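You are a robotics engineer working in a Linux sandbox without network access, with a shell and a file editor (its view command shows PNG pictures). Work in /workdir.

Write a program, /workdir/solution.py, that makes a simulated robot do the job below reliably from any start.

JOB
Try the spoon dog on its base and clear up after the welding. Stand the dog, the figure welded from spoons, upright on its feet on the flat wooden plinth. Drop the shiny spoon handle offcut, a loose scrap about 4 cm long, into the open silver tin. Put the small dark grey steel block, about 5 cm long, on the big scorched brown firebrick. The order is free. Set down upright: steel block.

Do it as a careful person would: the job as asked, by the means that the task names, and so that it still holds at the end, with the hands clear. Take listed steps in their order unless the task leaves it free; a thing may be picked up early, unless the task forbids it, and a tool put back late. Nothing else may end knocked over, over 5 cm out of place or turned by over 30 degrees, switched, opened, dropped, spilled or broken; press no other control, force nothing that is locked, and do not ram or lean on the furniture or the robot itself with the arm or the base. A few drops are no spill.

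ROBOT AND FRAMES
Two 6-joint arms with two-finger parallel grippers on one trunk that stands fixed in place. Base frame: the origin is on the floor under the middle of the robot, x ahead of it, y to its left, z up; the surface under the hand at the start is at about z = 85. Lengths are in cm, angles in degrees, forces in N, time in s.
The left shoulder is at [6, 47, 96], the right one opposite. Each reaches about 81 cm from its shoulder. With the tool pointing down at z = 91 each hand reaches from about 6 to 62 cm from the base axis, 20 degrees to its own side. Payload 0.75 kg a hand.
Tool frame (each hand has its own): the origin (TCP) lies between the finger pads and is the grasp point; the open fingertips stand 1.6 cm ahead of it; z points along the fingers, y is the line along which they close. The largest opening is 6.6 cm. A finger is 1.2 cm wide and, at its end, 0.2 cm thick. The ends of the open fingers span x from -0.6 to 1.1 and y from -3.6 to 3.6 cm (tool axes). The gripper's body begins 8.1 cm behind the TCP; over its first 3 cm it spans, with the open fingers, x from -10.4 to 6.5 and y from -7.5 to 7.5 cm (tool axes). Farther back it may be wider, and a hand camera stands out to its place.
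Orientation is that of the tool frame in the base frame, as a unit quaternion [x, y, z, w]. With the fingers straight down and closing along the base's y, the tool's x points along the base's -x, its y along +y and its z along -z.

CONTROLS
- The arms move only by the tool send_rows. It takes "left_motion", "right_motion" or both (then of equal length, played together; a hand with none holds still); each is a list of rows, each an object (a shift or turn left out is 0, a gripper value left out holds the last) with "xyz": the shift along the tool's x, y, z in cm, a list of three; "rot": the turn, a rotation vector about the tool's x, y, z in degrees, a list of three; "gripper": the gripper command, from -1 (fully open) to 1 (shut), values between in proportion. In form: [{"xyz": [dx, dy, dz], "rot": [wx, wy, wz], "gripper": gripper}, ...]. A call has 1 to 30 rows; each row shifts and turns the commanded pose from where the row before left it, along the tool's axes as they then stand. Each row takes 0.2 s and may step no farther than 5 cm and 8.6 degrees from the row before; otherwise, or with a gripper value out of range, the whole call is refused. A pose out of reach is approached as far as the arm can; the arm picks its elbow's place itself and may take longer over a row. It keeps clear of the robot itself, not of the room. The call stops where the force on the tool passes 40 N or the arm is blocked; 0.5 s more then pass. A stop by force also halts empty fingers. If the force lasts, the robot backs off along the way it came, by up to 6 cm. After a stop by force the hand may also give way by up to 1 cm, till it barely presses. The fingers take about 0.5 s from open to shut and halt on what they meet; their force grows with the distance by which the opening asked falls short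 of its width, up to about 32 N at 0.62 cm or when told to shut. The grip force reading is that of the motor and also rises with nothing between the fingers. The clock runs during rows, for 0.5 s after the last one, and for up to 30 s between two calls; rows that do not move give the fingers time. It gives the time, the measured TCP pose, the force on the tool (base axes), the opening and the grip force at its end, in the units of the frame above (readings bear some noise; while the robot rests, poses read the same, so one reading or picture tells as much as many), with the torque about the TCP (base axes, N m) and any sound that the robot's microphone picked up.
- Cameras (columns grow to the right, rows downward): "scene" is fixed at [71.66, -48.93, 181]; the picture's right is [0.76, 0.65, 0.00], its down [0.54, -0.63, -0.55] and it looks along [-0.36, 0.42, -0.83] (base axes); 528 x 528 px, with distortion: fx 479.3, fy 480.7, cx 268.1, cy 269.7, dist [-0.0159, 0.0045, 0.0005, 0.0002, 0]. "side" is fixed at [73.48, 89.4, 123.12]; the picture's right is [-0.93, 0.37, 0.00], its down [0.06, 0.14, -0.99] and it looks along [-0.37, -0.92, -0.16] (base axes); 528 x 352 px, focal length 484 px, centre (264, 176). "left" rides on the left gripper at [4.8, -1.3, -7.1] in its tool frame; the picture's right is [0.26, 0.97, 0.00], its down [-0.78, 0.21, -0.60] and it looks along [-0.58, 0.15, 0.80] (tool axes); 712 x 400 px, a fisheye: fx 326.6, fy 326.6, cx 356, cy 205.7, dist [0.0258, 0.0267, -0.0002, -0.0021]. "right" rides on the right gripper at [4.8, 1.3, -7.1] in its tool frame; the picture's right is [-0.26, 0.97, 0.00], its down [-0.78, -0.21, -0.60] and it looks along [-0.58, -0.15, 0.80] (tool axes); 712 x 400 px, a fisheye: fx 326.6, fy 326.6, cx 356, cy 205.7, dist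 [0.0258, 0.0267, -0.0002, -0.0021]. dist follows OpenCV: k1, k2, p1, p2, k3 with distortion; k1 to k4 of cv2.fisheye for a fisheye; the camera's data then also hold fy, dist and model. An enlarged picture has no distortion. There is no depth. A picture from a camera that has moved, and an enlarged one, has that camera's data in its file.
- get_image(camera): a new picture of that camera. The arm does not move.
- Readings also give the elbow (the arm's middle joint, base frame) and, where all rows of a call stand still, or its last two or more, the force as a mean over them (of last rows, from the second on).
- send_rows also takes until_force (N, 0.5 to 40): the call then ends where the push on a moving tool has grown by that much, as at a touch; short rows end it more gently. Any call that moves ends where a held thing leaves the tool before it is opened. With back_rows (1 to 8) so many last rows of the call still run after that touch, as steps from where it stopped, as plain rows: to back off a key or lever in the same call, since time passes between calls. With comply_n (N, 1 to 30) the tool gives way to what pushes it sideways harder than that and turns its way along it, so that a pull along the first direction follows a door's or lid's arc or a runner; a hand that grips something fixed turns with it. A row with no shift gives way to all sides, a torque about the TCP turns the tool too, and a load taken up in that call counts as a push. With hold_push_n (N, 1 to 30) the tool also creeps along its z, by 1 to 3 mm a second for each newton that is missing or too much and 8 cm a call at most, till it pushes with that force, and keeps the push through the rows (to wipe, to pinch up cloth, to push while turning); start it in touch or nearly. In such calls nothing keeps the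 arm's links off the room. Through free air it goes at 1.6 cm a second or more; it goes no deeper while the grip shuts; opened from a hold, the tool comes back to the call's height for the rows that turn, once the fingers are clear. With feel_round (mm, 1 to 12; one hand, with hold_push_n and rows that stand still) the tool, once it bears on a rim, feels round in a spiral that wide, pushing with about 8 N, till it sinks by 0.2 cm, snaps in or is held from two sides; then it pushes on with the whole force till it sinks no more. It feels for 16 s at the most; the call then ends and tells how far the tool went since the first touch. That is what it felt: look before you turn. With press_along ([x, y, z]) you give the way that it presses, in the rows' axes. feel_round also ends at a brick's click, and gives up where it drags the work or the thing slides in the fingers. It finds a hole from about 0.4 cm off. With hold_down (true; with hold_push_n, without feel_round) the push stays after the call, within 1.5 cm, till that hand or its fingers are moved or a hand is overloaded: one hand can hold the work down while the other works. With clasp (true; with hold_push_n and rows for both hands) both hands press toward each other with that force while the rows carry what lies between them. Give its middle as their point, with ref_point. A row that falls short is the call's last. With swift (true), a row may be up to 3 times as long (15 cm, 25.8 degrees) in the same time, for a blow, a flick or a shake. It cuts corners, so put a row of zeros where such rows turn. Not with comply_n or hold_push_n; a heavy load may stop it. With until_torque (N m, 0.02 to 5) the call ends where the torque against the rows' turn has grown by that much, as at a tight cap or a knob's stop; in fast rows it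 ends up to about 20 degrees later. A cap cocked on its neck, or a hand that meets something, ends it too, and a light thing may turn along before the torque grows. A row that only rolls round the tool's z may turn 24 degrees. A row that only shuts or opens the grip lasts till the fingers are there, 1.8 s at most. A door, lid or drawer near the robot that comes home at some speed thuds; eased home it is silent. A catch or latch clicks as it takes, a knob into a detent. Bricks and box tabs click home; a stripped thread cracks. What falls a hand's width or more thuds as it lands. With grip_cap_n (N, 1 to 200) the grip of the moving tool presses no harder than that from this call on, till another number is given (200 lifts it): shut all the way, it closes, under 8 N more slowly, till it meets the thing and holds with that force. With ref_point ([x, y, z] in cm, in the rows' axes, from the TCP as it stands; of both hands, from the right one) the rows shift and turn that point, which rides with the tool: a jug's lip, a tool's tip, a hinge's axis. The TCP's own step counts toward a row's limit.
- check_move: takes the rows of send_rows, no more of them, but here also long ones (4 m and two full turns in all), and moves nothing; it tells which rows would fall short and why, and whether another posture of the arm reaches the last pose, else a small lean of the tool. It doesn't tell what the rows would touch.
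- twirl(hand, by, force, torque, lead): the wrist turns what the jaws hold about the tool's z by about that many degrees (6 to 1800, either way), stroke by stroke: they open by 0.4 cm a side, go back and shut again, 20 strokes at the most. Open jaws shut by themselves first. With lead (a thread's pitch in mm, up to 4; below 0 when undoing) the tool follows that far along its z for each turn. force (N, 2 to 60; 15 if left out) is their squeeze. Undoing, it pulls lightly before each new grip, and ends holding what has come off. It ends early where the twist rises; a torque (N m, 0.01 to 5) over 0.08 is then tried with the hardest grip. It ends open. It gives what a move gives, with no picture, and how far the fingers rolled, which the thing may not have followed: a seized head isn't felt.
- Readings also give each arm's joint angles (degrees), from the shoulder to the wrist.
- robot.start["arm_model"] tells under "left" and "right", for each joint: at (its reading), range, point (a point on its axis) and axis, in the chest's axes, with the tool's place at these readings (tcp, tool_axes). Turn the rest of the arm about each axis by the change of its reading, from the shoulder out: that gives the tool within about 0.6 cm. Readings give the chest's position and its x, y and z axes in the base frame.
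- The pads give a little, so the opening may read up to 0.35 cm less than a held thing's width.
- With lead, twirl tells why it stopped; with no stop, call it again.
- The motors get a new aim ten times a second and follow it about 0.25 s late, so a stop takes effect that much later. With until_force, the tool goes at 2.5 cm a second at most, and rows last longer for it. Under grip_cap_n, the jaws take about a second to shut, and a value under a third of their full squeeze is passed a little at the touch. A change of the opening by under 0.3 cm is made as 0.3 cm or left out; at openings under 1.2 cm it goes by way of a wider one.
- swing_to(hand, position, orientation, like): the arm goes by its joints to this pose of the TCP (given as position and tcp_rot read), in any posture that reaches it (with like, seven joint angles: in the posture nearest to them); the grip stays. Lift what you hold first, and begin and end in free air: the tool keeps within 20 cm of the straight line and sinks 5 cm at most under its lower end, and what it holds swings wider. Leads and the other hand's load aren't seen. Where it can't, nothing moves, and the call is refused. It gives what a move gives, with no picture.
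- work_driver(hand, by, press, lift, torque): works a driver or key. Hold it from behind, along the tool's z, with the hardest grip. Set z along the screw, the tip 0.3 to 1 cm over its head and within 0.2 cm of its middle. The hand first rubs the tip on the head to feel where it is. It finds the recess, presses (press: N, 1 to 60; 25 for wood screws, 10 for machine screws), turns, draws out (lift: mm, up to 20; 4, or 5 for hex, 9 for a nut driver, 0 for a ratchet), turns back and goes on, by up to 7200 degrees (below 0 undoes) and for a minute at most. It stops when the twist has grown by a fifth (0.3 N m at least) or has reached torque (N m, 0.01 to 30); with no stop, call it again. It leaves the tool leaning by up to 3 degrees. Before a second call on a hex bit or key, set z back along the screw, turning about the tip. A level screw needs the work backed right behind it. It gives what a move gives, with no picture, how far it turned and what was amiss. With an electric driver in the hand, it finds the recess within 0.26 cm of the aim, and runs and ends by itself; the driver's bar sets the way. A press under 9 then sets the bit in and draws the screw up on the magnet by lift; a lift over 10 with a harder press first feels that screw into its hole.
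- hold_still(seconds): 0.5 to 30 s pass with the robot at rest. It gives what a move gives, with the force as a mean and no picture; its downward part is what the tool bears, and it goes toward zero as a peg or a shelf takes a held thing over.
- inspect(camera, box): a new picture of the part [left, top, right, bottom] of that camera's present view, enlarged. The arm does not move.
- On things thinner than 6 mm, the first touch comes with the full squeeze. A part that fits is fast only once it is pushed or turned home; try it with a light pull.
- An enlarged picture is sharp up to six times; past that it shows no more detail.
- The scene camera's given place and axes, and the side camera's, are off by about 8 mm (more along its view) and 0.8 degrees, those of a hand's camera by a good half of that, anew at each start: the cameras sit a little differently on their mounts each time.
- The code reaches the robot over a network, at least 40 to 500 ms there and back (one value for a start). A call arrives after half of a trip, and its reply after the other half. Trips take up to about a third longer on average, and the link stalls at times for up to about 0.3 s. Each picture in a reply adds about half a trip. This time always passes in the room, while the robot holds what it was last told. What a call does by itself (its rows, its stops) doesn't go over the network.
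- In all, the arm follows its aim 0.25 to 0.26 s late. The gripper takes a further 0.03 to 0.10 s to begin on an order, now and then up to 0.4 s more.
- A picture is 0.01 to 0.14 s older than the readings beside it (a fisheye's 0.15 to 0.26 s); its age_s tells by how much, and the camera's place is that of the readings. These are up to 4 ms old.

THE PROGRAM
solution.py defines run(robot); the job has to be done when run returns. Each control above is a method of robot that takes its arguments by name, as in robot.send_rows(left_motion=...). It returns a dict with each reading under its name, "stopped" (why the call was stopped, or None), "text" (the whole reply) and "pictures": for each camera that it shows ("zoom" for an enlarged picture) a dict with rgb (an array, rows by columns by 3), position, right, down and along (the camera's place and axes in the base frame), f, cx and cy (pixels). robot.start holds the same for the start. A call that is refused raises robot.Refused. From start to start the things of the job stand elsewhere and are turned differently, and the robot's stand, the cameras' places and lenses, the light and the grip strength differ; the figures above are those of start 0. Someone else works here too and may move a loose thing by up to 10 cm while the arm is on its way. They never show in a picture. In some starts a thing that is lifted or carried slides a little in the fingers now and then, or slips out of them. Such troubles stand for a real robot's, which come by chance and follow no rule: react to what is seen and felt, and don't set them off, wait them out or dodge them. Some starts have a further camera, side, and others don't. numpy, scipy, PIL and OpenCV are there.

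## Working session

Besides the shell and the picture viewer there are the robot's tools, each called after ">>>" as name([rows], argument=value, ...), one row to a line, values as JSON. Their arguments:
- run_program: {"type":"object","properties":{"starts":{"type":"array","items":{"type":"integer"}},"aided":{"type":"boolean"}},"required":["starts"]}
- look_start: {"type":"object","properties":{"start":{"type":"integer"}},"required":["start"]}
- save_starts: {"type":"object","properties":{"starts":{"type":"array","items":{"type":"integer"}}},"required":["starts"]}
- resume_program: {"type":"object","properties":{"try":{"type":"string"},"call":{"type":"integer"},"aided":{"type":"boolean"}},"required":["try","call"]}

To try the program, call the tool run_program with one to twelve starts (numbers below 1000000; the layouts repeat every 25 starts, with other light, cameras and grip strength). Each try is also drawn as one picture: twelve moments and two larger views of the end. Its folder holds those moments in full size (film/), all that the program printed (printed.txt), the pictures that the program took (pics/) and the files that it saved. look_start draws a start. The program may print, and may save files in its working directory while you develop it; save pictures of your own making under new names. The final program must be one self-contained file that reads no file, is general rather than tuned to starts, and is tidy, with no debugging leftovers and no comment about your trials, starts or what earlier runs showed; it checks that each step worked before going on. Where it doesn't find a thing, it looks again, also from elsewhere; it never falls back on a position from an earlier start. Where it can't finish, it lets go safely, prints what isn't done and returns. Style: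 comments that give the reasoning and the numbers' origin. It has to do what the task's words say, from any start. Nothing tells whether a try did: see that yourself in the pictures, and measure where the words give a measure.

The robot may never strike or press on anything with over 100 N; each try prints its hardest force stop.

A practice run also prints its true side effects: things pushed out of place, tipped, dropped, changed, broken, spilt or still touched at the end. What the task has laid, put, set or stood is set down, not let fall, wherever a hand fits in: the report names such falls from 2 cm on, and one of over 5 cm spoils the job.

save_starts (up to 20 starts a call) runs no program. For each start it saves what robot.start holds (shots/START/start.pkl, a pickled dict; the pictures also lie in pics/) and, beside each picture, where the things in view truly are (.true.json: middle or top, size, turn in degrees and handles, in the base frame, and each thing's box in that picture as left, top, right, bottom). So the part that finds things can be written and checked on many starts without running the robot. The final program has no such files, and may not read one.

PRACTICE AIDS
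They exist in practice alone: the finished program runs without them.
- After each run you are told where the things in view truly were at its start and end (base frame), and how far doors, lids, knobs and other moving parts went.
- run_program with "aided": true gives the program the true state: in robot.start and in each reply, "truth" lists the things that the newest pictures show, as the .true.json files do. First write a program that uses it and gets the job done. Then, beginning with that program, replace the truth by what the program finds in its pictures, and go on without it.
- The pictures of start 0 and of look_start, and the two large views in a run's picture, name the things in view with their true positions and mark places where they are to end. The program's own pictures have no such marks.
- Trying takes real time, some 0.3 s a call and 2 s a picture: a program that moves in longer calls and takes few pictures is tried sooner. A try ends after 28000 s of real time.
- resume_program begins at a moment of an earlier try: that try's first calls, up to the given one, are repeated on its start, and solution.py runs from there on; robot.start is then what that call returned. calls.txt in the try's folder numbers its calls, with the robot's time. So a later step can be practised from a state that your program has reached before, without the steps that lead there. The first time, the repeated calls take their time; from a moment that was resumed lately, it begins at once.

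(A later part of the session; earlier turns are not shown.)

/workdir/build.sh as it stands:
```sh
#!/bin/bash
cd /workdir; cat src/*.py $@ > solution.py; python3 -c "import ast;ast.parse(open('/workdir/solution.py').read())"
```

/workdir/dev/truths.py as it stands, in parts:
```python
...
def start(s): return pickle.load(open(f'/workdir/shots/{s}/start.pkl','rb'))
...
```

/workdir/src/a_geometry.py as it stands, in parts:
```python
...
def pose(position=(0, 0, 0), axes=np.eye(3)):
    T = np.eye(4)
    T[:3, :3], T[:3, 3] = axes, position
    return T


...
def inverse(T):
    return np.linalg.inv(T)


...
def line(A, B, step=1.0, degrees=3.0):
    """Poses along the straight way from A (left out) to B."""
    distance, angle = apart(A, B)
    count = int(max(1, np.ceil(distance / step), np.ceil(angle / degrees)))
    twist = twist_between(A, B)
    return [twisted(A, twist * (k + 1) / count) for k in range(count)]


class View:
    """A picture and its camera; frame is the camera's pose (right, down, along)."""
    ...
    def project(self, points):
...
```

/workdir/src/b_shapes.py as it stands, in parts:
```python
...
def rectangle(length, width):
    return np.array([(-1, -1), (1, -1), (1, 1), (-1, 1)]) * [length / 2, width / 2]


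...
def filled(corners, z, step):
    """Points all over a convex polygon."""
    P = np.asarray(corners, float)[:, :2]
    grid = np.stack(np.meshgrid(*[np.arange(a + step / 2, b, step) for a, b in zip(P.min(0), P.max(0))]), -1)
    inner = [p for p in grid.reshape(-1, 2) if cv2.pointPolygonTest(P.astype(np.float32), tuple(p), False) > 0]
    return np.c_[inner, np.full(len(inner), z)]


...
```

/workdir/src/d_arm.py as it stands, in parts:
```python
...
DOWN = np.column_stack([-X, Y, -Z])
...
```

```bash
cd /workdir && cat > dev/exp4.py <<'EOF'
def rd(r,h): return pose(r[h+'_position'],Rotation.from_quat(r[h+'_tcp_rot']).as_matrix())
def rows(A,B):
    out=[]
    for T in line(A,B,3,6):
        D=inverse(A)@T; out.append({'xyz':D[:3,3].tolist(),'rot':Rotation.from_matrix(D[:3,:3]).as_rotvec(degrees=True).tolist()}); A=T
    return out
def run(robot):
    for h,y in(('right',-47),('left',47)):
        r=robot.send_rows(**{h+'_motion':rows(rd(robot.start,h),pose((24,y,114),DOWN))}); print(r[h+'_position'],r[h+'_elbow'],r['stopped'])
    v=View(robot.start['pictures']['scene'])
    uv=v.project(filled(rectangle(55,110)+[50,0],85,4))
    for i in range(3):
        for j in range(3):
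            box=np.array([170*i,170*j,170*i+188,170*j+188])
            if ((uv>box[:2]+10)&(uv<box[2:]-10)).all(1).sum()>3: robot.inspect(camera='scene',box=box.tolist())
EOF
./build.sh dev/exp4.py
```

```text
(no output)
```

>>> run_program(starts=[1,6,7,9,13,15,20,22,23,32,39,17], aided=true)

```text
start 1: the program ran to its end; ended at 4 s after 7 calls; force stops 0; side effects: none; picture: runs/007_start1/film.png
truly, at the start (base frame, cm): spoon dog middle [48.6, 12.8, 96.2], turned -152.0 degrees; wooden plinth middle [43.1, -11.9, 88.2], turned 17.0 degrees; spoon handle offcut middle [35.4, 34.5, 87.5], turned -112.0 degrees; quench tin middle [72.6, 13.8, 90.7], turned -92.0 degrees; steel block middle [31.3, 9.8, 88.2], turned 129.0 degrees; scorched firebrick middle [46.9, 31.8, 88.5], turned -90.0 degrees; lamp arm middle [56.0, -55.4, 120.1], turned to 0.0 degrees (shut 0.0, open 35.0); earth clamp lever middle [31.3, 45.0, 89.8], turned to -1.0 degrees (shut 0.0, open 22.0); lamp head middle [28.8, -41.7, 149.3], turned to 0.0 degrees (shut 0.0, open 60.0); earth clamp middle [31.3, 44.6, 86.2], turned -90.0 degrees; welding plate middle [43.8, 9.7, 86.0], turned -90.0 degrees; bent spoon leg middle [42.6, 54.5, 91.1], turned -110.0 degrees; lamp button middle [53.6, -56.2, 86.6], slid to -0.0 (shut 0.0, open 0.4); bent spoon leg middle [37.9, 61.7, 91.1], turned -80.0 degrees; pliers middle [54.8, 51.1, 85.8], turned 90.0 degrees
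truly, at the end (base frame, cm): spoon dog middle [48.6, 12.8, 96.2], turned -152.0 degrees; wooden plinth middle [43.1, -11.9, 88.2], turned 17.0 degrees; spoon handle offcut middle [35.4, 34.5, 87.5], turned -112.0 degrees; quench tin middle [72.6, 13.8, 90.7], turned -92.0 degrees; steel block middle [31.3, 9.8, 88.2], turned 129.0 degrees; scorched firebrick middle [46.9, 31.8, 88.5], turned -90.0 degrees; earth clamp lever middle [31.3, 45.0, 89.8], turned to -1.0 degrees (shut 0.0, open 22.0); earth clamp middle [31.3, 44.6, 86.2], turned -90.0 degrees; bent spoon leg middle [42.6, 54.5, 91.1], turned -110.0 degrees; bent spoon leg middle [37.9, 61.7, 91.1], turned -80.0 degrees; lamp arm middle [56.0, -55.4, 120.1], turned to 0.0 degrees (shut 0.0, open 35.0); lamp head middle [28.8, -41.7, 149.3], turned to 0.0 degrees (shut 0.0, open 60.0); lamp button middle [53.6, -56.2, 86.6], slid to -0.0 (shut 0.0, open 0.4); pliers middle [54.8, 51.1, 85.8], turned 90.0 degrees; teaspoon middle [36.5, 76.0, 85.4], turned -90.0 degrees; teaspoon middle [44.9, 73.5, 85.4], turned -93.0 degrees
truly, parts that move: lamp arm turns from 0 (shut) to 35 (open) degrees: 0 at the start, 0 to 0 on the way, 0 at the end; earth clamp lever turns from 0 (shut) to 22 (open) degrees: -1 at the start, -1 to -1 on the way, -1 at the end; lamp head turns from 0 (shut) to 60 (open) degrees: 0 at the start, 0 to 0 on the way, 0 at the end; lamp button slides from 0 (shut) to 4 (open) mm: -0 at the start, -0 to -0 on the way, -0 at the end
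[24.24, -47.04, 113.91] [-4.2, -47.01, 124.8] None
[24.37, 46.95, 113.88] [-4.21, 46.91, 124.81] None

start 6: the program ran to its end; ended at 6 s after 7 calls; force stops 0; side effects: none; picture: runs/007_start6/film.png
truly, at the start (base frame, cm): spoon dog middle [43.6, 7.8, 96.2], turned -152.0 degrees; wooden plinth middle [35.9, -16.3, 88.2], turned -11.0 degrees; spoon handle offcut middle [30.4, 29.5, 87.5], turned -112.0 degrees; quench tin middle [67.8, 14.3, 90.7], turned -61.0 degrees; steel block middle [25.9, 6.5, 88.2], turned -135.0 degrees; scorched firebrick middle [41.9, 26.8, 88.5], turned -90.0 degrees; lamp arm middle [51.0, -60.4, 120.1], turned to 0.0 degrees (shut 0.0, open 35.0); earth clamp lever middle [26.3, 40.0, 89.8], turned to -1.0 degrees (shut 0.0, open 22.0); earth clamp middle [26.3, 39.6, 86.2], turned -90.0 degrees; bent spoon leg middle [37.6, 49.5, 91.1], turned -110.0 degrees; lamp button middle [48.6, -61.2, 86.6], slid to -0.0 (shut 0.0, open 0.4); welding plate middle [38.8, 4.7, 86.0], turned -90.0 degrees; bent spoon leg middle [32.9, 56.7, 91.1], turned -80.0 degrees; pliers middle [49.8, 46.1, 85.8], turned 90.0 degrees; broken firebrick middle [59.9, 41.0, 86.5], turned -90.0 degrees
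truly, at the end (base frame, cm): spoon dog middle [43.6, 7.8, 96.2], turned -152.0 degrees; wooden plinth middle [35.9, -16.3, 88.2], turned -11.0 degrees; spoon handle offcut middle [30.4, 29.5, 87.5], turned -112.0 degrees; quench tin middle [67.8, 14.3, 90.7], turned -61.0 degrees; steel block middle [25.9, 6.5, 88.2], turned -135.0 degrees; scorched firebrick middle [41.9, 26.8, 88.5], turned -90.0 degrees; earth clamp lever middle [26.3, 40.0, 89.8], turned to -1.0 degrees (shut 0.0, open 22.0); bent spoon leg middle [32.9, 56.7, 91.1], turned -80.0 degrees; bent spoon leg middle [37.6, 49.5, 91.1], turned -110.0 degrees; earth clamp middle [26.3, 39.6, 86.2], turned -90.0 degrees; lamp arm middle [51.0, -60.4, 120.1], turned to 0.0 degrees (shut 0.0, open 35.0); pliers middle [49.8, 46.1, 85.8], turned 90.0 degrees; teaspoon middle [31.5, 71.0, 85.4], turned -90.0 degrees; lamp button middle [48.6, -61.2, 86.6], slid to -0.0 (shut 0.0, open 0.4); teaspoon middle [39.9, 68.5, 85.4], turned -93.0 degrees; teaspoon middle [44.6, 68.0, 85.4], turned -86.0 degrees
truly, parts that move: lamp arm turns from 0 (shut) to 35 (open) degrees: 0 at the start, 0 to 0 on the way, 0 at the end; earth clamp lever turns from 0 (shut) to 22 (open) degrees: -1 at the start, -1 to -1 on the way, -1 at the end; lamp button slides from 0 (shut) to 4 (open) mm: -0 at the start, -0 to -0 on the way, -0 at the end
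[24.29, -46.97, 114.0] [-3.99, -47.0, 124.9] None
[24.42, 46.91, 113.95] [-4.1, 47.0, 124.9] None

start 7: the program ran to its end; ended at 5 s after 8 calls; force stops 0; side effects: none; picture: runs/007_start7/film.png
truly, at the start (base frame, cm): spoon dog middle [48.6, 7.8, 96.2], turned -152.0 degrees; wooden plinth middle [47.0, -11.1, 88.2], turned -179.0 degrees; spoon handle offcut middle [35.4, 29.5, 87.5], turned -112.0 degrees; quench tin middle [69.9, 15.4, 90.7], turned 94.0 degrees; steel block middle [30.5, 5.1, 88.2], turned -173.0 degrees; scorched firebrick middle [46.9, 26.8, 88.5], turned -90.0 degrees; lamp arm middle [56.0, -60.4, 120.1], turned to 0.0 degrees (shut 0.0, open 35.0); earth clamp lever middle [31.3, 40.0, 89.8], turned to -1.0 degrees (shut 0.0, open 22.0); lamp head middle [28.8, -46.7, 149.3], turned to 0.0 degrees (shut 0.0, open 60.0); earth clamp middle [31.3, 39.6, 86.2], turned -90.0 degrees; welding plate middle [43.8, 4.7, 86.0], turned -90.0 degrees; bent spoon leg middle [42.6, 49.5, 91.1], turned -110.0 degrees; lamp button middle [53.6, -61.2, 86.6], slid to -0.0 (shut 0.0, open 0.4); bent spoon leg middle [37.9, 56.7, 91.1], turned -80.0 degrees
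truly, at the end (base frame, cm): spoon dog middle [48.6, 7.8, 96.2], turned -152.0 degrees; wooden plinth middle [47.0, -11.1, 88.2], turned -179.0 degrees; spoon handle offcut middle [35.4, 29.5, 87.5], turned -112.0 degrees; quench tin middle [69.9, 15.4, 90.7], turned 94.0 degrees; steel block middle [30.5, 5.1, 88.2], turned -173.0 degrees; scorched firebrick middle [46.9, 26.8, 88.5], turned -90.0 degrees; earth clamp lever middle [31.3, 40.0, 89.8], turned to -1.0 degrees (shut 0.0, open 22.0); bent spoon leg middle [37.9, 56.7, 91.1], turned -80.0 degrees; earth clamp middle [31.3, 39.6, 86.2], turned -90.0 degrees; bent spoon leg middle [42.6, 49.5, 91.1], turned -110.0 degrees; lamp arm middle [56.0, -60.4, 120.1], turned to 0.0 degrees (shut 0.0, open 35.0); lamp head middle [28.8, -46.7, 149.3], turned to 0.0 degrees (shut 0.0, open 60.0); teaspoon middle [36.5, 71.0, 85.4], turned -90.0 degrees; pliers middle [54.8, 46.1, 85.8], turned 90.0 degrees; lamp button middle [53.6, -61.2, 86.6], slid to -0.0 (shut 0.0, open 0.4)
truly, parts that move: lamp arm turns from 0 (shut) to 35 (open) degrees: 0 at the start, 0 to 0 on the way, 0 at the end; earth clamp lever turns from 0 (shut) to 22 (open) degrees: -1 at the start, -1 to -1 on the way, -1 at the end; lamp head turns from 0 (shut) to 60 (open) degrees: 0 at the start, 0 to 0 on the way, 0 at the end; lamp button slides from 0 (shut) to 4 (open) mm: -0 at the start, -0 to -0 on the way, -0 at the end
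[24.36, -47.0, 113.89] [-3.99, -46.98, 124.89] None
[24.35, 46.93, 113.86] [-4.11, 47.01, 124.9] None

start 9: the program ran to its end; ended at 5 s after 9 calls; force stops 0; side effects: none; picture: runs/007_start9/film.png
truly, at the start (base frame, cm): spoon dog middle [43.6, 12.8, 96.2], turned -152.0 degrees; wooden plinth middle [39.5, -8.3, 88.2], turned 166.0 degrees; spoon handle offcut middle [30.4, 34.5, 87.5], turned -112.0 degrees; quench tin middle [66.8, 12.7, 90.7], turned -82.0 degrees; steel block middle [25.5, 25.9, 88.2], turned 27.0 degrees; scorched firebrick middle [41.9, 31.8, 88.5], turned -90.0 degrees; lamp arm middle [51.0, -55.4, 120.1], turned to 0.0 degrees (shut 0.0, open 35.0); earth clamp lever middle [26.3, 45.0, 89.8], turned to -1.0 degrees (shut 0.0, open 22.0); earth clamp middle [26.3, 44.6, 86.2], turned -90.0 degrees; lamp head middle [23.8, -41.7, 149.3], turned to 0.0 degrees (shut 0.0, open 60.0); bent spoon leg middle [37.6, 54.5, 91.1], turned -110.0 degrees; lamp button middle [48.6, -56.2, 86.6], slid to -0.0 (shut 0.0, open 0.4); welding plate middle [38.8, 9.7, 86.0], turned -90.0 degrees; bent spoon leg middle [32.9, 61.7, 91.1], turned -80.0 degrees; pliers middle [49.8, 51.1, 85.8], turned 90.0 degrees
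truly, at the end (base frame, cm): spoon dog middle [43.6, 12.8, 96.2], turned -152.0 degrees; wooden plinth middle [39.5, -8.3, 88.2], turned 166.0 degrees; spoon handle offcut middle [30.4, 34.5, 87.5], turned -112.0 degrees; quench tin middle [66.8, 12.7, 90.7], turned -82.0 degrees; steel block middle [25.5, 25.9, 88.2], turned 27.0 degrees; scorched firebrick middle [41.9, 31.8, 88.5], turned -90.0 degrees; earth clamp lever middle [26.3, 45.0, 89.8], turned to -1.0 degrees (shut 0.0, open 22.0); earth clamp middle [26.3, 44.6, 86.2], turned -90.0 degrees; lamp arm middle [51.0, -55.4, 120.1], turned to 0.0 degrees (shut 0.0, open 35.0); bent spoon leg middle [37.6, 54.5, 91.1], turned -110.0 degrees; bent spoon leg middle [32.9, 61.7, 91.1], turned -80.0 degrees; lamp head middle [23.8, -41.7, 149.3], turned to 0.0 degrees (shut 0.0, open 60.0); lamp button middle [48.6, -56.2, 86.6], slid to -0.0 (shut 0.0, open 0.4); pliers middle [49.8, 51.1, 85.8], turned 90.0 degrees; teaspoon middle [31.5, 76.0, 85.4], turned -90.0 degrees; teaspoon middle [39.9, 73.5, 85.4], turned -93.0 degrees
truly, parts that move: lamp arm turns from 0 (shut) to 35 (open) degrees: 0 at the start, 0 to 0 on the way, 0 at the end; earth clamp lever turns from 0 (shut) to 22 (open) degrees: -1 at the start, -1 to -1 on the way, -1 at the end; lamp head turns from 0 (shut) to 60 (open) degrees: 0 at the start, 0 to 0 on the way, 0 at the end; lamp button slides from 0 (shut) to 4 (open) mm: -0 at the start, -0 to -0 on the way, -0 at the end
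[24.55, -46.99, 114.02] [-3.9, -47.0, 124.91] None
[24.18, 47.02, 114.13] [-4.2, 46.91, 124.77] None

start 13: the program ran to its end; ended at 4 s after 7 calls; force stops 0; side effects: none; picture: runs/007_start13/film.png
truly, at the start (base frame, cm): spoon dog middle [43.6, -12.2, 96.2], turned -152.0 degrees; wooden plinth middle [36.6, -36.8, 88.2], turned 18.0 degrees; spoon handle offcut middle [30.4, 9.5, 87.5], turned -112.0 degrees; quench tin middle [70.1, -13.3, 90.7], turned -136.0 degrees; steel block middle [26.5, -14.3, 88.2], turned -42.0 degrees; scorched firebrick middle [41.9, 6.8, 88.5], turned -90.0 degrees; bent spoon leg middle [32.9, 36.7, 91.1], turned -80.0 degrees; teaspoon middle [31.5, 51.0, 85.4], turned -90.0 degrees; teaspoon middle [39.9, 48.5, 85.4], turned -93.0 degrees; welding plate middle [38.8, -15.3, 86.0], turned -90.0 degrees; bent spoon leg middle [37.6, 29.5, 91.1], turned -110.0 degrees; teaspoon middle [44.6, 48.0, 85.4], turned -86.0 degrees; spoon handle middle [34.1, 62.5, 85.4], turned to 0.0 degrees (shut 0.0, open 90.0); spoon handle middle [39.2, 61.5, 85.4], turned to 0.0 degrees (shut 0.0, open 90.0); spoon handle middle [44.8, 61.5, 85.4], turned to 0.0 degrees (shut 0.0, open 90.0); earth clamp lever middle [26.3, 20.0, 89.8], turned to -1.0 degrees (shut 0.0, open 22.0)
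truly, at the end (base frame, cm): spoon dog middle [43.6, -12.2, 96.2], turned -152.0 degrees; wooden plinth middle [36.6, -36.8, 88.2], turned 18.0 degrees; spoon handle offcut middle [30.4, 9.5, 87.5], turned -112.0 degrees; quench tin middle [70.1, -13.3, 90.7], turned -136.0 degrees; steel block middle [26.5, -14.3, 88.2], turned -42.0 degrees; scorched firebrick middle [41.9, 6.8, 88.5], turned -90.0 degrees; bent spoon leg middle [32.9, 36.7, 91.1], turned -80.0 degrees; teaspoon middle [31.5, 51.0, 85.4], turned -90.0 degrees; teaspoon middle [39.9, 48.5, 85.4], turned -93.0 degrees; spoon handle middle [34.1, 62.5, 85.4], turned to 0.0 degrees (shut 0.0, open 90.0); bent spoon leg middle [37.6, 29.5, 91.1], turned -110.0 degrees; teaspoon middle [44.6, 48.0, 85.4], turned -86.0 degrees; spoon handle middle [39.2, 61.5, 85.4], turned to 0.0 degrees (shut 0.0, open 90.0); earth clamp lever middle [26.3, 20.0, 89.8], turned to -1.0 degrees (shut 0.0, open 22.0); spoon handle middle [44.8, 61.5, 85.4], turned to 0.0 degrees (shut 0.0, open 90.0); earth clamp middle [26.3, 19.6, 86.2], turned -90.0 degrees
truly, parts that move: spoon handle turns from 0 (shut) to 90 (open) degrees: 0 at the start, 0 to 0 on the way, 0 at the end; spoon handle turns from 0 (shut) to 90 (open) degrees: 0 at the start, 0 to 0 on the way, 0 at the end; spoon handle turns from 0 (shut) to 90 (open) degrees: 0 at the start, 0 to 0 on the way, 0 at the end; earth clamp lever turns from 0 (shut) to 22 (open) degrees: -1 at the start, -1 to -1 on the way, -1 at the end; torch trigger slides from 0 (shut) to 5 (open) mm: -0 at the start, -0 to -0 on the way, -0 at the end
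[24.25, -46.95, 114.26] [-4.29, -47.0, 124.8] None
[24.26, 47.09, 114.01] [-4.11, 46.99, 124.92] None

start 15: the program ran to its end; ended at 4 s after 8 calls; force stops 0; side effects: none; picture: runs/007_start15/film.png
truly, at the start (base frame, cm): spoon dog middle [43.6, 7.8, 96.2], turned -152.0 degrees; wooden plinth middle [35.7, -16.0, 88.2], turned -165.0 degrees; spoon handle offcut middle [30.4, 29.5, 87.5], turned -112.0 degrees; quench tin middle [65.3, 8.4, 90.7], turned 113.0 degrees; steel block middle [25.6, 10.2, 88.2], turned 31.0 degrees; scorched firebrick middle [41.9, 26.8, 88.5], turned -90.0 degrees; lamp arm middle [51.0, -60.4, 120.1], turned to 0.0 degrees (shut 0.0, open 35.0); earth clamp lever middle [26.3, 40.0, 89.8], turned to -1.0 degrees (shut 0.0, open 22.0); lamp head middle [23.8, -46.7, 149.3], turned to 0.0 degrees (shut 0.0, open 60.0); earth clamp middle [26.3, 39.6, 86.2], turned -90.0 degrees; welding plate middle [38.8, 4.7, 86.0], turned -90.0 degrees; lamp button middle [48.6, -61.2, 86.6], slid to -0.0 (shut 0.0, open 0.4); bent spoon leg middle [37.6, 49.5, 91.1], turned -110.0 degrees; bent spoon leg middle [32.9, 56.7, 91.1], turned -80.0 degrees; pliers middle [49.8, 46.1, 85.8], turned 90.0 degrees
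truly, at the end (base frame, cm): spoon dog middle [43.6, 7.8, 96.2], turned -152.0 degrees; wooden plinth middle [35.7, -16.0, 88.2], turned -165.0 degrees; spoon handle offcut middle [30.4, 29.5, 87.5], turned -112.0 degrees; quench tin middle [65.3, 8.4, 90.7], turned 113.0 degrees; steel block middle [25.6, 10.2, 88.2], turned 31.0 degrees; scorched firebrick middle [41.9, 26.8, 88.5], turned -90.0 degrees; earth clamp lever middle [26.3, 40.0, 89.8], turned to -1.0 degrees (shut 0.0, open 22.0); bent spoon leg middle [32.9, 56.7, 91.1], turned -80.0 degrees; bent spoon leg middle [37.6, 49.5, 91.1], turned -110.0 degrees; earth clamp middle [26.3, 39.6, 86.2], turned -90.0 degrees; lamp arm middle [51.0, -60.4, 120.1], turned to 0.0 degrees (shut 0.0, open 35.0); lamp head middle [23.8, -46.7, 149.3], turned to 0.0 degrees (shut 0.0, open 60.0); pliers middle [49.8, 46.1, 85.8], turned 90.0 degrees; teaspoon middle [31.5, 71.0, 85.4], turned -90.0 degrees; lamp button middle [48.6, -61.2, 86.6], slid to -0.0 (shut 0.0, open 0.4); teaspoon middle [39.9, 68.5, 85.4], turned -93.0 degrees
truly, parts that move: lamp arm turns from 0 (shut) to 35 (open) degrees: 0 at the start, 0 to 0 on the way, 0 at the end; earth clamp lever turns from 0 (shut) to 22 (open) degrees: -1 at the start, -1 to -1 on the way, -1 at the end; lamp head turns from 0 (shut) to 60 (open) degrees: 0 at the start, 0 to 0 on the way, 0 at the end; lamp button slides from 0 (shut) to 4 (open) mm: -0 at the start, -0 to -0 on the way, -0 at the end
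[24.34, -47.03, 113.98] [-4.1, -47.0, 124.9] None
[24.26, 47.04, 113.78] [-4.31, 46.9, 124.8] None

start 20: the program ran to its end; ended at 5 s after 7 calls; force stops 0; side effects: none; picture: runs/007_start20/film.png
truly, at the start (base frame, cm): spoon dog middle [43.6, 7.8, 96.2], turned -152.0 degrees; wooden plinth middle [39.9, -17.9, 88.2], turned -173.0 degrees; spoon handle offcut middle [30.4, 29.5, 87.5], turned -112.0 degrees; quench tin middle [67.2, 8.8, 90.7], turned 103.0 degrees; steel block middle [28.0, 17.0, 88.2], turned -90.0 degrees; scorched firebrick middle [41.9, 26.8, 88.5], turned -90.0 degrees; lamp arm middle [51.0, -60.4, 120.1], turned to 0.0 degrees (shut 0.0, open 35.0); earth clamp lever middle [26.3, 40.0, 89.8], turned to -1.0 degrees (shut 0.0, open 22.0); lamp head middle [23.8, -46.7, 149.3], turned to 0.0 degrees (shut 0.0, open 60.0); welding plate middle [38.8, 4.7, 86.0], turned -90.0 degrees; earth clamp middle [26.3, 39.6, 86.2], turned -90.0 degrees; lamp button middle [48.6, -61.2, 86.6], slid to -0.0 (shut 0.0, open 0.4); bent spoon leg middle [37.6, 49.5, 91.1], turned -110.0 degrees; bent spoon leg middle [32.9, 56.7, 91.1], turned -80.0 degrees; pliers middle [49.8, 46.1, 85.8], turned 90.0 degrees
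truly, at the end (base frame, cm): spoon dog middle [43.6, 7.8, 96.2], turned -152.0 degrees; wooden plinth middle [39.9, -17.9, 88.2], turned -173.0 degrees; spoon handle offcut middle [30.4, 29.5, 87.5], turned -112.0 degrees; quench tin middle [67.2, 8.8, 90.7], turned 103.0 degrees; steel block middle [28.0, 17.0, 88.2], turned -90.0 degrees; scorched firebrick middle [41.9, 26.8, 88.5], turned -90.0 degrees; earth clamp lever middle [26.3, 40.0, 89.8], turned to -1.0 degrees (shut 0.0, open 22.0); bent spoon leg middle [32.9, 56.7, 91.1], turned -80.0 degrees; bent spoon leg middle [37.6, 49.5, 91.1], turned -110.0 degrees; earth clamp middle [26.3, 39.6, 86.2], turned -90.0 degrees; lamp arm middle [51.0, -60.4, 120.1], turned to 0.0 degrees (shut 0.0, open 35.0); lamp head middle [23.8, -46.7, 149.3], turned to 0.0 degrees (shut 0.0, open 60.0); teaspoon middle [31.5, 71.0, 85.4], turned -90.0 degrees; pliers middle [49.8, 46.1, 85.8], turned 90.0 degrees; teaspoon middle [39.9, 68.5, 85.4], turned -93.0 degrees; lamp button middle [48.6, -61.2, 86.6], slid to -0.0 (shut 0.0, open 0.4)
truly, parts that move: lamp arm turns from 0 (shut) to 35 (open) degrees: 0 at the start, 0 to 0 on the way, 0 at the end; earth clamp lever turns from 0 (shut) to 22 (open) degrees: -1 at the start, -1 to -1 on the way, -1 at the end; lamp head turns from 0 (shut) to 60 (open) degrees: 0 at the start, 0 to 0 on the way, 0 at the end; lamp button slides from 0 (shut) to 4 (open) mm: -0 at the start, -0 to -0 on the way, -0 at the end
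[24.29, -46.98, 113.91] [-4.12, -47.01, 124.89] None
[24.39, 46.97, 113.9] [-4.2, 46.91, 124.8] None

start 22: the program ran to its end; ended at 3 s after 7 calls; force stops 0; side effects: none; picture: runs/007_start22/film.png
truly, at the start (base frame, cm): spoon dog middle [43.6, 17.8, 96.2], turned -152.0 degrees; wooden plinth middle [35.8, -4.7, 88.2], turned -171.0 degrees; spoon handle offcut middle [30.4, 39.5, 87.5], turned -112.0 degrees; quench tin middle [74.3, 22.3, 90.7], turned 10.0 degrees; steel block middle [25.2, 30.7, 88.2], turned 27.0 degrees; scorched firebrick middle [41.9, 36.8, 88.5], turned -90.0 degrees; lamp arm middle [51.0, -50.4, 120.1], turned to 0.0 degrees (shut 0.0, open 35.0); earth clamp lever middle [26.3, 50.0, 89.8], turned to -1.0 degrees (shut 0.0, open 22.0); earth clamp middle [26.3, 49.6, 86.2], turned -90.0 degrees; bent spoon leg middle [37.6, 59.5, 91.1], turned -110.0 degrees; lamp button middle [48.6, -51.2, 86.6], slid to -0.0 (shut 0.0, open 0.4); lamp head middle [23.8, -36.7, 149.3], turned to 0.0 degrees (shut 0.0, open 60.0); bent spoon leg middle [32.9, 66.7, 91.1], turned -80.0 degrees; welding plate middle [38.8, 14.7, 86.0], turned -90.0 degrees; pliers middle [49.8, 56.1, 85.8], turned 90.0 degrees; broken firebrick middle [59.9, 51.0, 86.5], turned -90.0 degrees
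truly, at the end (base frame, cm): spoon dog middle [43.6, 17.8, 96.2], turned -152.0 degrees; wooden plinth middle [35.8, -4.7, 88.2], turned -171.0 degrees; spoon handle offcut middle [30.4, 39.5, 87.5], turned -112.0 degrees; quench tin middle [74.3, 22.3, 90.7], turned 10.0 degrees; steel block middle [25.2, 30.7, 88.2], turned 27.0 degrees; scorched firebrick middle [41.9, 36.8, 88.5], turned -90.0 degrees; earth clamp lever middle [26.3, 50.0, 89.8], turned to -1.0 degrees (shut 0.0, open 22.0); lamp arm middle [51.0, -50.4, 120.1], turned to 0.0 degrees (shut 0.0, open 35.0); earth clamp middle [26.3, 49.6, 86.2], turned -90.0 degrees; bent spoon leg middle [37.6, 59.5, 91.1], turned -110.0 degrees; bent spoon leg middle [32.9, 66.7, 91.1], turned -80.0 degrees; lamp head middle [23.8, -36.7, 149.3], turned to 0.0 degrees (shut 0.0, open 60.0); lamp button middle [48.6, -51.2, 86.6], slid to -0.0 (shut 0.0, open 0.4); pliers middle [49.8, 56.1, 85.8], turned 90.0 degrees
truly, parts that move: lamp arm turns from 0 (shut) to 35 (open) degrees: 0 at the start, 0 to 0 on the way, 0 at the end; earth clamp lever turns from 0 (shut) to 22 (open) degrees: -1 at the start, -1 to -1 on the way, -1 at the end; lamp button slides from 0 (shut) to 4 (open) mm: -0 at the start, -0 to -0 on the way, -0 at the end; lamp head turns from 0 (shut) to 60 (open) degrees: 0 at the start, 0 to 0 on the way, 0 at the end
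[24.33, -47.0, 114.0] [-4.11, -47.01, 124.88] None
[24.26, 46.7, 113.99] [-4.3, 47.2, 124.79] None

start 23: the program ran to its end; ended at 5 s after 8 calls; force stops 0; side effects: none; picture: runs/007_start23/film.png
truly, at the start (base frame, cm): spoon dog middle [43.6, 7.8, 96.2], turned -152.0 degrees; wooden plinth middle [36.8, -15.6, 88.2], turned 10.0 degrees; spoon handle offcut middle [30.4, 29.5, 87.5], turned -112.0 degrees; quench tin middle [68.0, 6.3, 90.7], turned -155.0 degrees; steel block middle [25.9, 18.0, 88.2], turned -162.0 degrees; scorched firebrick middle [41.9, 26.8, 88.5], turned -90.0 degrees; lamp arm middle [51.0, -60.4, 120.1], turned to 0.0 degrees (shut 0.0, open 35.0); earth clamp lever middle [26.3, 40.0, 89.8], turned to -1.0 degrees (shut 0.0, open 22.0); earth clamp middle [26.3, 39.6, 86.2], turned -90.0 degrees; welding plate middle [38.8, 4.7, 86.0], turned -90.0 degrees; lamp button middle [48.6, -61.2, 86.6], slid to -0.0 (shut 0.0, open 0.4); bent spoon leg middle [37.6, 49.5, 91.1], turned -110.0 degrees; bent spoon leg middle [32.9, 56.7, 91.1], turned -80.0 degrees; pliers middle [49.8, 46.1, 85.8], turned 90.0 degrees
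truly, at the end (base frame, cm): spoon dog middle [43.6, 7.8, 96.2], turned -152.0 degrees; wooden plinth middle [36.8, -15.6, 88.2], turned 10.0 degrees; spoon handle offcut middle [30.4, 29.5, 87.5], turned -112.0 degrees; quench tin middle [68.0, 6.3, 90.7], turned -155.0 degrees; steel block middle [25.9, 18.0, 88.2], turned -162.0 degrees; scorched firebrick middle [41.9, 26.8, 88.5], turned -90.0 degrees; earth clamp lever middle [26.3, 40.0, 89.8], turned to -1.0 degrees (shut 0.0, open 22.0); bent spoon leg middle [32.9, 56.7, 91.1], turned -80.0 degrees; bent spoon leg middle [37.6, 49.5, 91.1], turned -110.0 degrees; earth clamp middle [26.3, 39.6, 86.2], turned -90.0 degrees; lamp arm middle [51.0, -60.4, 120.1], turned to 0.0 degrees (shut 0.0, open 35.0); teaspoon middle [31.5, 71.0, 85.4], turned -90.0 degrees; pliers middle [49.8, 46.1, 85.8], turned 90.0 degrees; lamp button middle [48.6, -61.2, 86.6], slid to -0.0 (shut 0.0, open 0.4); teaspoon middle [39.9, 68.5, 85.4], turned -93.0 degrees
truly, parts that move: lamp arm turns from 0 (shut) to 35 (open) degrees: 0 at the start, 0 to 0 on the way, 0 at the end; earth clamp lever turns from 0 (shut) to 22 (open) degrees: -1 at the start, -1 to -1 on the way, -1 at the end; lamp button slides from 0 (shut) to 4 (open) mm: -0 at the start, -0 to -0 on the way, -0 at the end
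[24.22, -47.1, 114.0] [-4.31, -47.0, 124.8] None
[24.33, 46.93, 113.94] [-4.2, 46.99, 124.82] None

start 32: the program ran to its end; ended at 6 s after 7 calls; force stops 0; side effects: none; picture: runs/007_start32/film.png
truly, at the start (base frame, cm): spoon dog middle [48.6, 7.8, 96.2], turned -152.0 degrees; wooden plinth middle [47.0, -11.1, 88.2], turned -179.0 degrees; spoon handle offcut middle [35.4, 29.5, 87.5], turned -112.0 degrees; quench tin middle [69.9, 15.4, 90.7], turned 94.0 degrees; steel block middle [30.5, 5.1, 88.2], turned -173.0 degrees; scorched firebrick middle [46.9, 26.8, 88.5], turned -90.0 degrees; lamp arm middle [56.0, -60.4, 120.1], turned to 0.0 degrees (shut 0.0, open 35.0); earth clamp lever middle [31.3, 40.0, 89.8], turned to -1.0 degrees (shut 0.0, open 22.0); lamp head middle [28.8, -46.7, 149.3], turned to 0.0 degrees (shut 0.0, open 60.0); earth clamp middle [31.3, 39.6, 86.2], turned -90.0 degrees; welding plate middle [43.8, 4.7, 86.0], turned -90.0 degrees; lamp button middle [53.6, -61.2, 86.6], slid to -0.0 (shut 0.0, open 0.4); bent spoon leg middle [42.6, 49.5, 91.1], turned -110.0 degrees; bent spoon leg middle [37.9, 56.7, 91.1], turned -80.0 degrees
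truly, at the end (base frame, cm): spoon dog middle [48.6, 7.8, 96.2], turned -152.0 degrees; wooden plinth middle [47.0, -11.1, 88.2], turned -179.0 degrees; spoon handle offcut middle [35.4, 29.5, 87.5], turned -112.0 degrees; quench tin middle [69.9, 15.4, 90.7], turned 94.0 degrees; steel block middle [30.5, 5.1, 88.2], turned -173.0 degrees; scorched firebrick middle [46.9, 26.8, 88.5], turned -90.0 degrees; earth clamp lever middle [31.3, 40.0, 89.8], turned to -1.0 degrees (shut 0.0, open 22.0); bent spoon leg middle [37.9, 56.7, 91.1], turned -80.0 degrees; earth clamp middle [31.3, 39.6, 86.2], turned -90.0 degrees; bent spoon leg middle [42.6, 49.5, 91.1], turned -110.0 degrees; lamp arm middle [56.0, -60.4, 120.1], turned to 0.0 degrees (shut 0.0, open 35.0); lamp head middle [28.8, -46.7, 149.3], turned to 0.0 degrees (shut 0.0, open 60.0); teaspoon middle [36.5, 71.0, 85.4], turned -90.0 degrees; teaspoon middle [44.9, 68.5, 85.4], turned -93.0 degrees; pliers middle [54.8, 46.1, 85.8], turned 90.0 degrees; lamp button middle [53.6, -61.2, 86.6], slid to -0.0 (shut 0.0, open 0.4)
truly, parts that move: lamp arm turns from 0 (shut) to 35 (open) degrees: 0 at the start, 0 to 0 on the way, 0 at the end; earth clamp lever turns from 0 (shut) to 22 (open) degrees: -1 at the start, -1 to -1 on the way, -1 at the end; lamp head turns from 0 (shut) to 60 (open) degrees: 0 at the start, 0 to 0 on the way, 0 at the end; lamp button slides from 0 (shut) to 4 (open) mm: -0 at the start, -0 to -0 on the way, -0 at the end
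[24.41, -47.08, 113.99] [-4.0, -47.0, 124.88] None
[24.49, 47.22, 113.84] [-4.0, 46.8, 124.91] None

start 39: the program ran to its end; ended at 5 s after 8 calls; force stops 0; side effects: none; picture: runs/007_start39/film.png
truly, at the start (base frame, cm): spoon dog middle [48.6, 12.8, 96.2], turned -152.0 degrees; wooden plinth middle [38.6, -12.2, 88.2], turned 166.0 degrees; spoon handle offcut middle [35.4, 34.5, 87.5], turned -112.0 degrees; quench tin middle [73.8, 18.2, 90.7], turned -126.0 degrees; steel block middle [31.3, 10.5, 88.2], turned -131.0 degrees; scorched firebrick middle [46.9, 31.8, 88.5], turned -90.0 degrees; lamp arm middle [56.0, -55.4, 120.1], turned to 0.0 degrees (shut 0.0, open 35.0); earth clamp lever middle [31.3, 45.0, 89.8], turned to -1.0 degrees (shut 0.0, open 22.0); welding plate middle [43.8, 9.7, 86.0], turned -90.0 degrees; earth clamp middle [31.3, 44.6, 86.2], turned -90.0 degrees; lamp button middle [53.6, -56.2, 86.6], slid to -0.0 (shut 0.0, open 0.4); bent spoon leg middle [42.6, 54.5, 91.1], turned -110.0 degrees
truly, at the end (base frame, cm): spoon dog middle [48.6, 12.8, 96.2], turned -152.0 degrees; wooden plinth middle [38.6, -12.2, 88.2], turned 166.0 degrees; spoon handle offcut middle [35.4, 34.5, 87.5], turned -112.0 degrees; quench tin middle [73.8, 18.2, 90.7], turned -126.0 degrees; steel block middle [31.3, 10.5, 88.2], turned -131.0 degrees; scorched firebrick middle [46.9, 31.8, 88.5], turned -90.0 degrees; earth clamp lever middle [31.3, 45.0, 89.8], turned to -1.0 degrees (shut 0.0, open 22.0); earth clamp middle [31.3, 44.6, 86.2], turned -90.0 degrees; bent spoon leg middle [42.6, 54.5, 91.1], turned -110.0 degrees; bent spoon leg middle [37.9, 61.7, 91.1], turned -80.0 degrees; lamp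 arm middle [56.0, -55.4, 120.1], turned to 0.0 degrees (shut 0.0, open 35.0); lamp button middle [53.6, -56.2, 86.6], slid to -0.0 (shut 0.0, open 0.4); pliers middle [54.8, 51.1, 85.8], turned 90.0 degrees; teaspoon middle [36.5, 76.0, 85.4], turned -90.0 degrees; teaspoon middle [44.9, 73.5, 85.4], turned -93.0 degrees
truly, parts that move: lamp arm turns from 0 (shut) to 35 (open) degrees: 0 at the start, 0 to 0 on the way, 0 at the end; earth clamp lever turns from 0 (shut) to 22 (open) degrees: -1 at the start, -1 to -1 on the way, -1 at the end; lamp button slides from 0 (shut) to 4 (open) mm: -0 at the start, -0 to -0 on the way, -0 at the end
[24.25, -46.94, 114.01] [-4.21, -46.99, 124.79] None
[24.38, 46.99, 114.13] [-4.08, 46.9, 124.92] None

start 17: the program ran to its end; ended at 4 s after 8 calls; force stops 0; side effects: none; picture: runs/007_start17/film.png
truly, at the start (base frame, cm): spoon dog middle [48.6, -17.2, 96.2], turned -152.0 degrees; wooden plinth middle [44.1, -40.0, 88.2], turned 7.0 degrees; spoon handle offcut middle [35.4, 4.5, 87.5], turned -112.0 degrees; quench tin middle [72.0, -27.9, 90.7], turned 87.0 degrees; steel block middle [29.8, -6.6, 88.2], turned 152.0 degrees; scorched firebrick middle [46.9, 1.8, 88.5], turned -90.0 degrees; teaspoon middle [36.5, 45.9, 85.4], turned -90.0 degrees; bent spoon leg middle [37.9, 31.7, 91.1], turned -80.0 degrees; welding plate middle [43.7, -20.3, 86.0], turned -90.0 degrees; spoon handle middle [39.2, 57.5, 85.4], turned to 0.0 degrees (shut 0.0, open 90.0); teaspoon middle [44.9, 43.5, 85.4], turned -93.0 degrees; spoon handle middle [44.2, 56.5, 85.4], turned to 0.0 degrees (shut 0.0, open 90.0); teaspoon middle [49.7, 43.0, 85.4], turned -86.0 degrees; spoon handle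 middle [49.8, 56.5, 85.4], turned to 0.0 degrees (shut 0.0, open 90.0); bent spoon leg middle [42.6, 24.5, 91.1], turned -110.0 degrees; tablespoon middle [39.0, 68.4, 85.5], turned -89.0 degrees
truly, at the end (base frame, cm): spoon dog middle [48.6, -17.2, 96.2], turned -152.0 degrees; wooden plinth middle [44.1, -40.0, 88.2], turned 7.0 degrees; spoon handle offcut middle [35.4, 4.5, 87.5], turned -112.0 degrees; quench tin middle [72.0, -27.9, 90.7], turned 87.0 degrees; steel block middle [29.8, -6.6, 88.2], turned 152.0 degrees; scorched firebrick middle [46.9, 1.8, 88.5], turned -90.0 degrees; teaspoon middle [36.5, 45.9, 85.4], turned -90.0 degrees; bent spoon leg middle [37.9, 31.7, 91.1], turned -80.0 degrees; spoon handle middle [39.2, 57.5, 85.4], turned to 0.0 degrees (shut 0.0, open 90.0); teaspoon middle [44.9, 43.5, 85.4], turned -93.0 degrees; spoon handle middle [44.2, 56.5, 85.4], turned to 0.0 degrees (shut 0.0, open 90.0); teaspoon middle [49.7, 43.0, 85.4], turned -86.0 degrees; tablespoon middle [39.0, 68.4, 85.5], turned -89.0 degrees; bent spoon leg middle [42.6, 24.5, 91.1], turned -110.0 degrees; spoon handle middle [49.8, 56.5, 85.4], turned to 0.0 degrees (shut 0.0, open 90.0); tablespoon middle [44.6, 67.4, 85.5], turned -92.0 degrees
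truly, parts that move: spoon handle turns from 0 (shut) to 90 (open) degrees: 0 at the start, 0 to 0 on the way, 0 at the end; spoon handle turns from 0 (shut) to 90 (open) degrees: 0 at the start, 0 to 0 on the way, 0 at the end; spoon handle turns from 0 (shut) to 90 (open) degrees: 0 at the start, 0 to 0 on the way, 0 at the end
[24.25, -47.0, 113.89] [-4.31, -46.91, 124.82] None
[24.43, 47.06, 114.06] [-3.99, 47.0, 124.91] None
```

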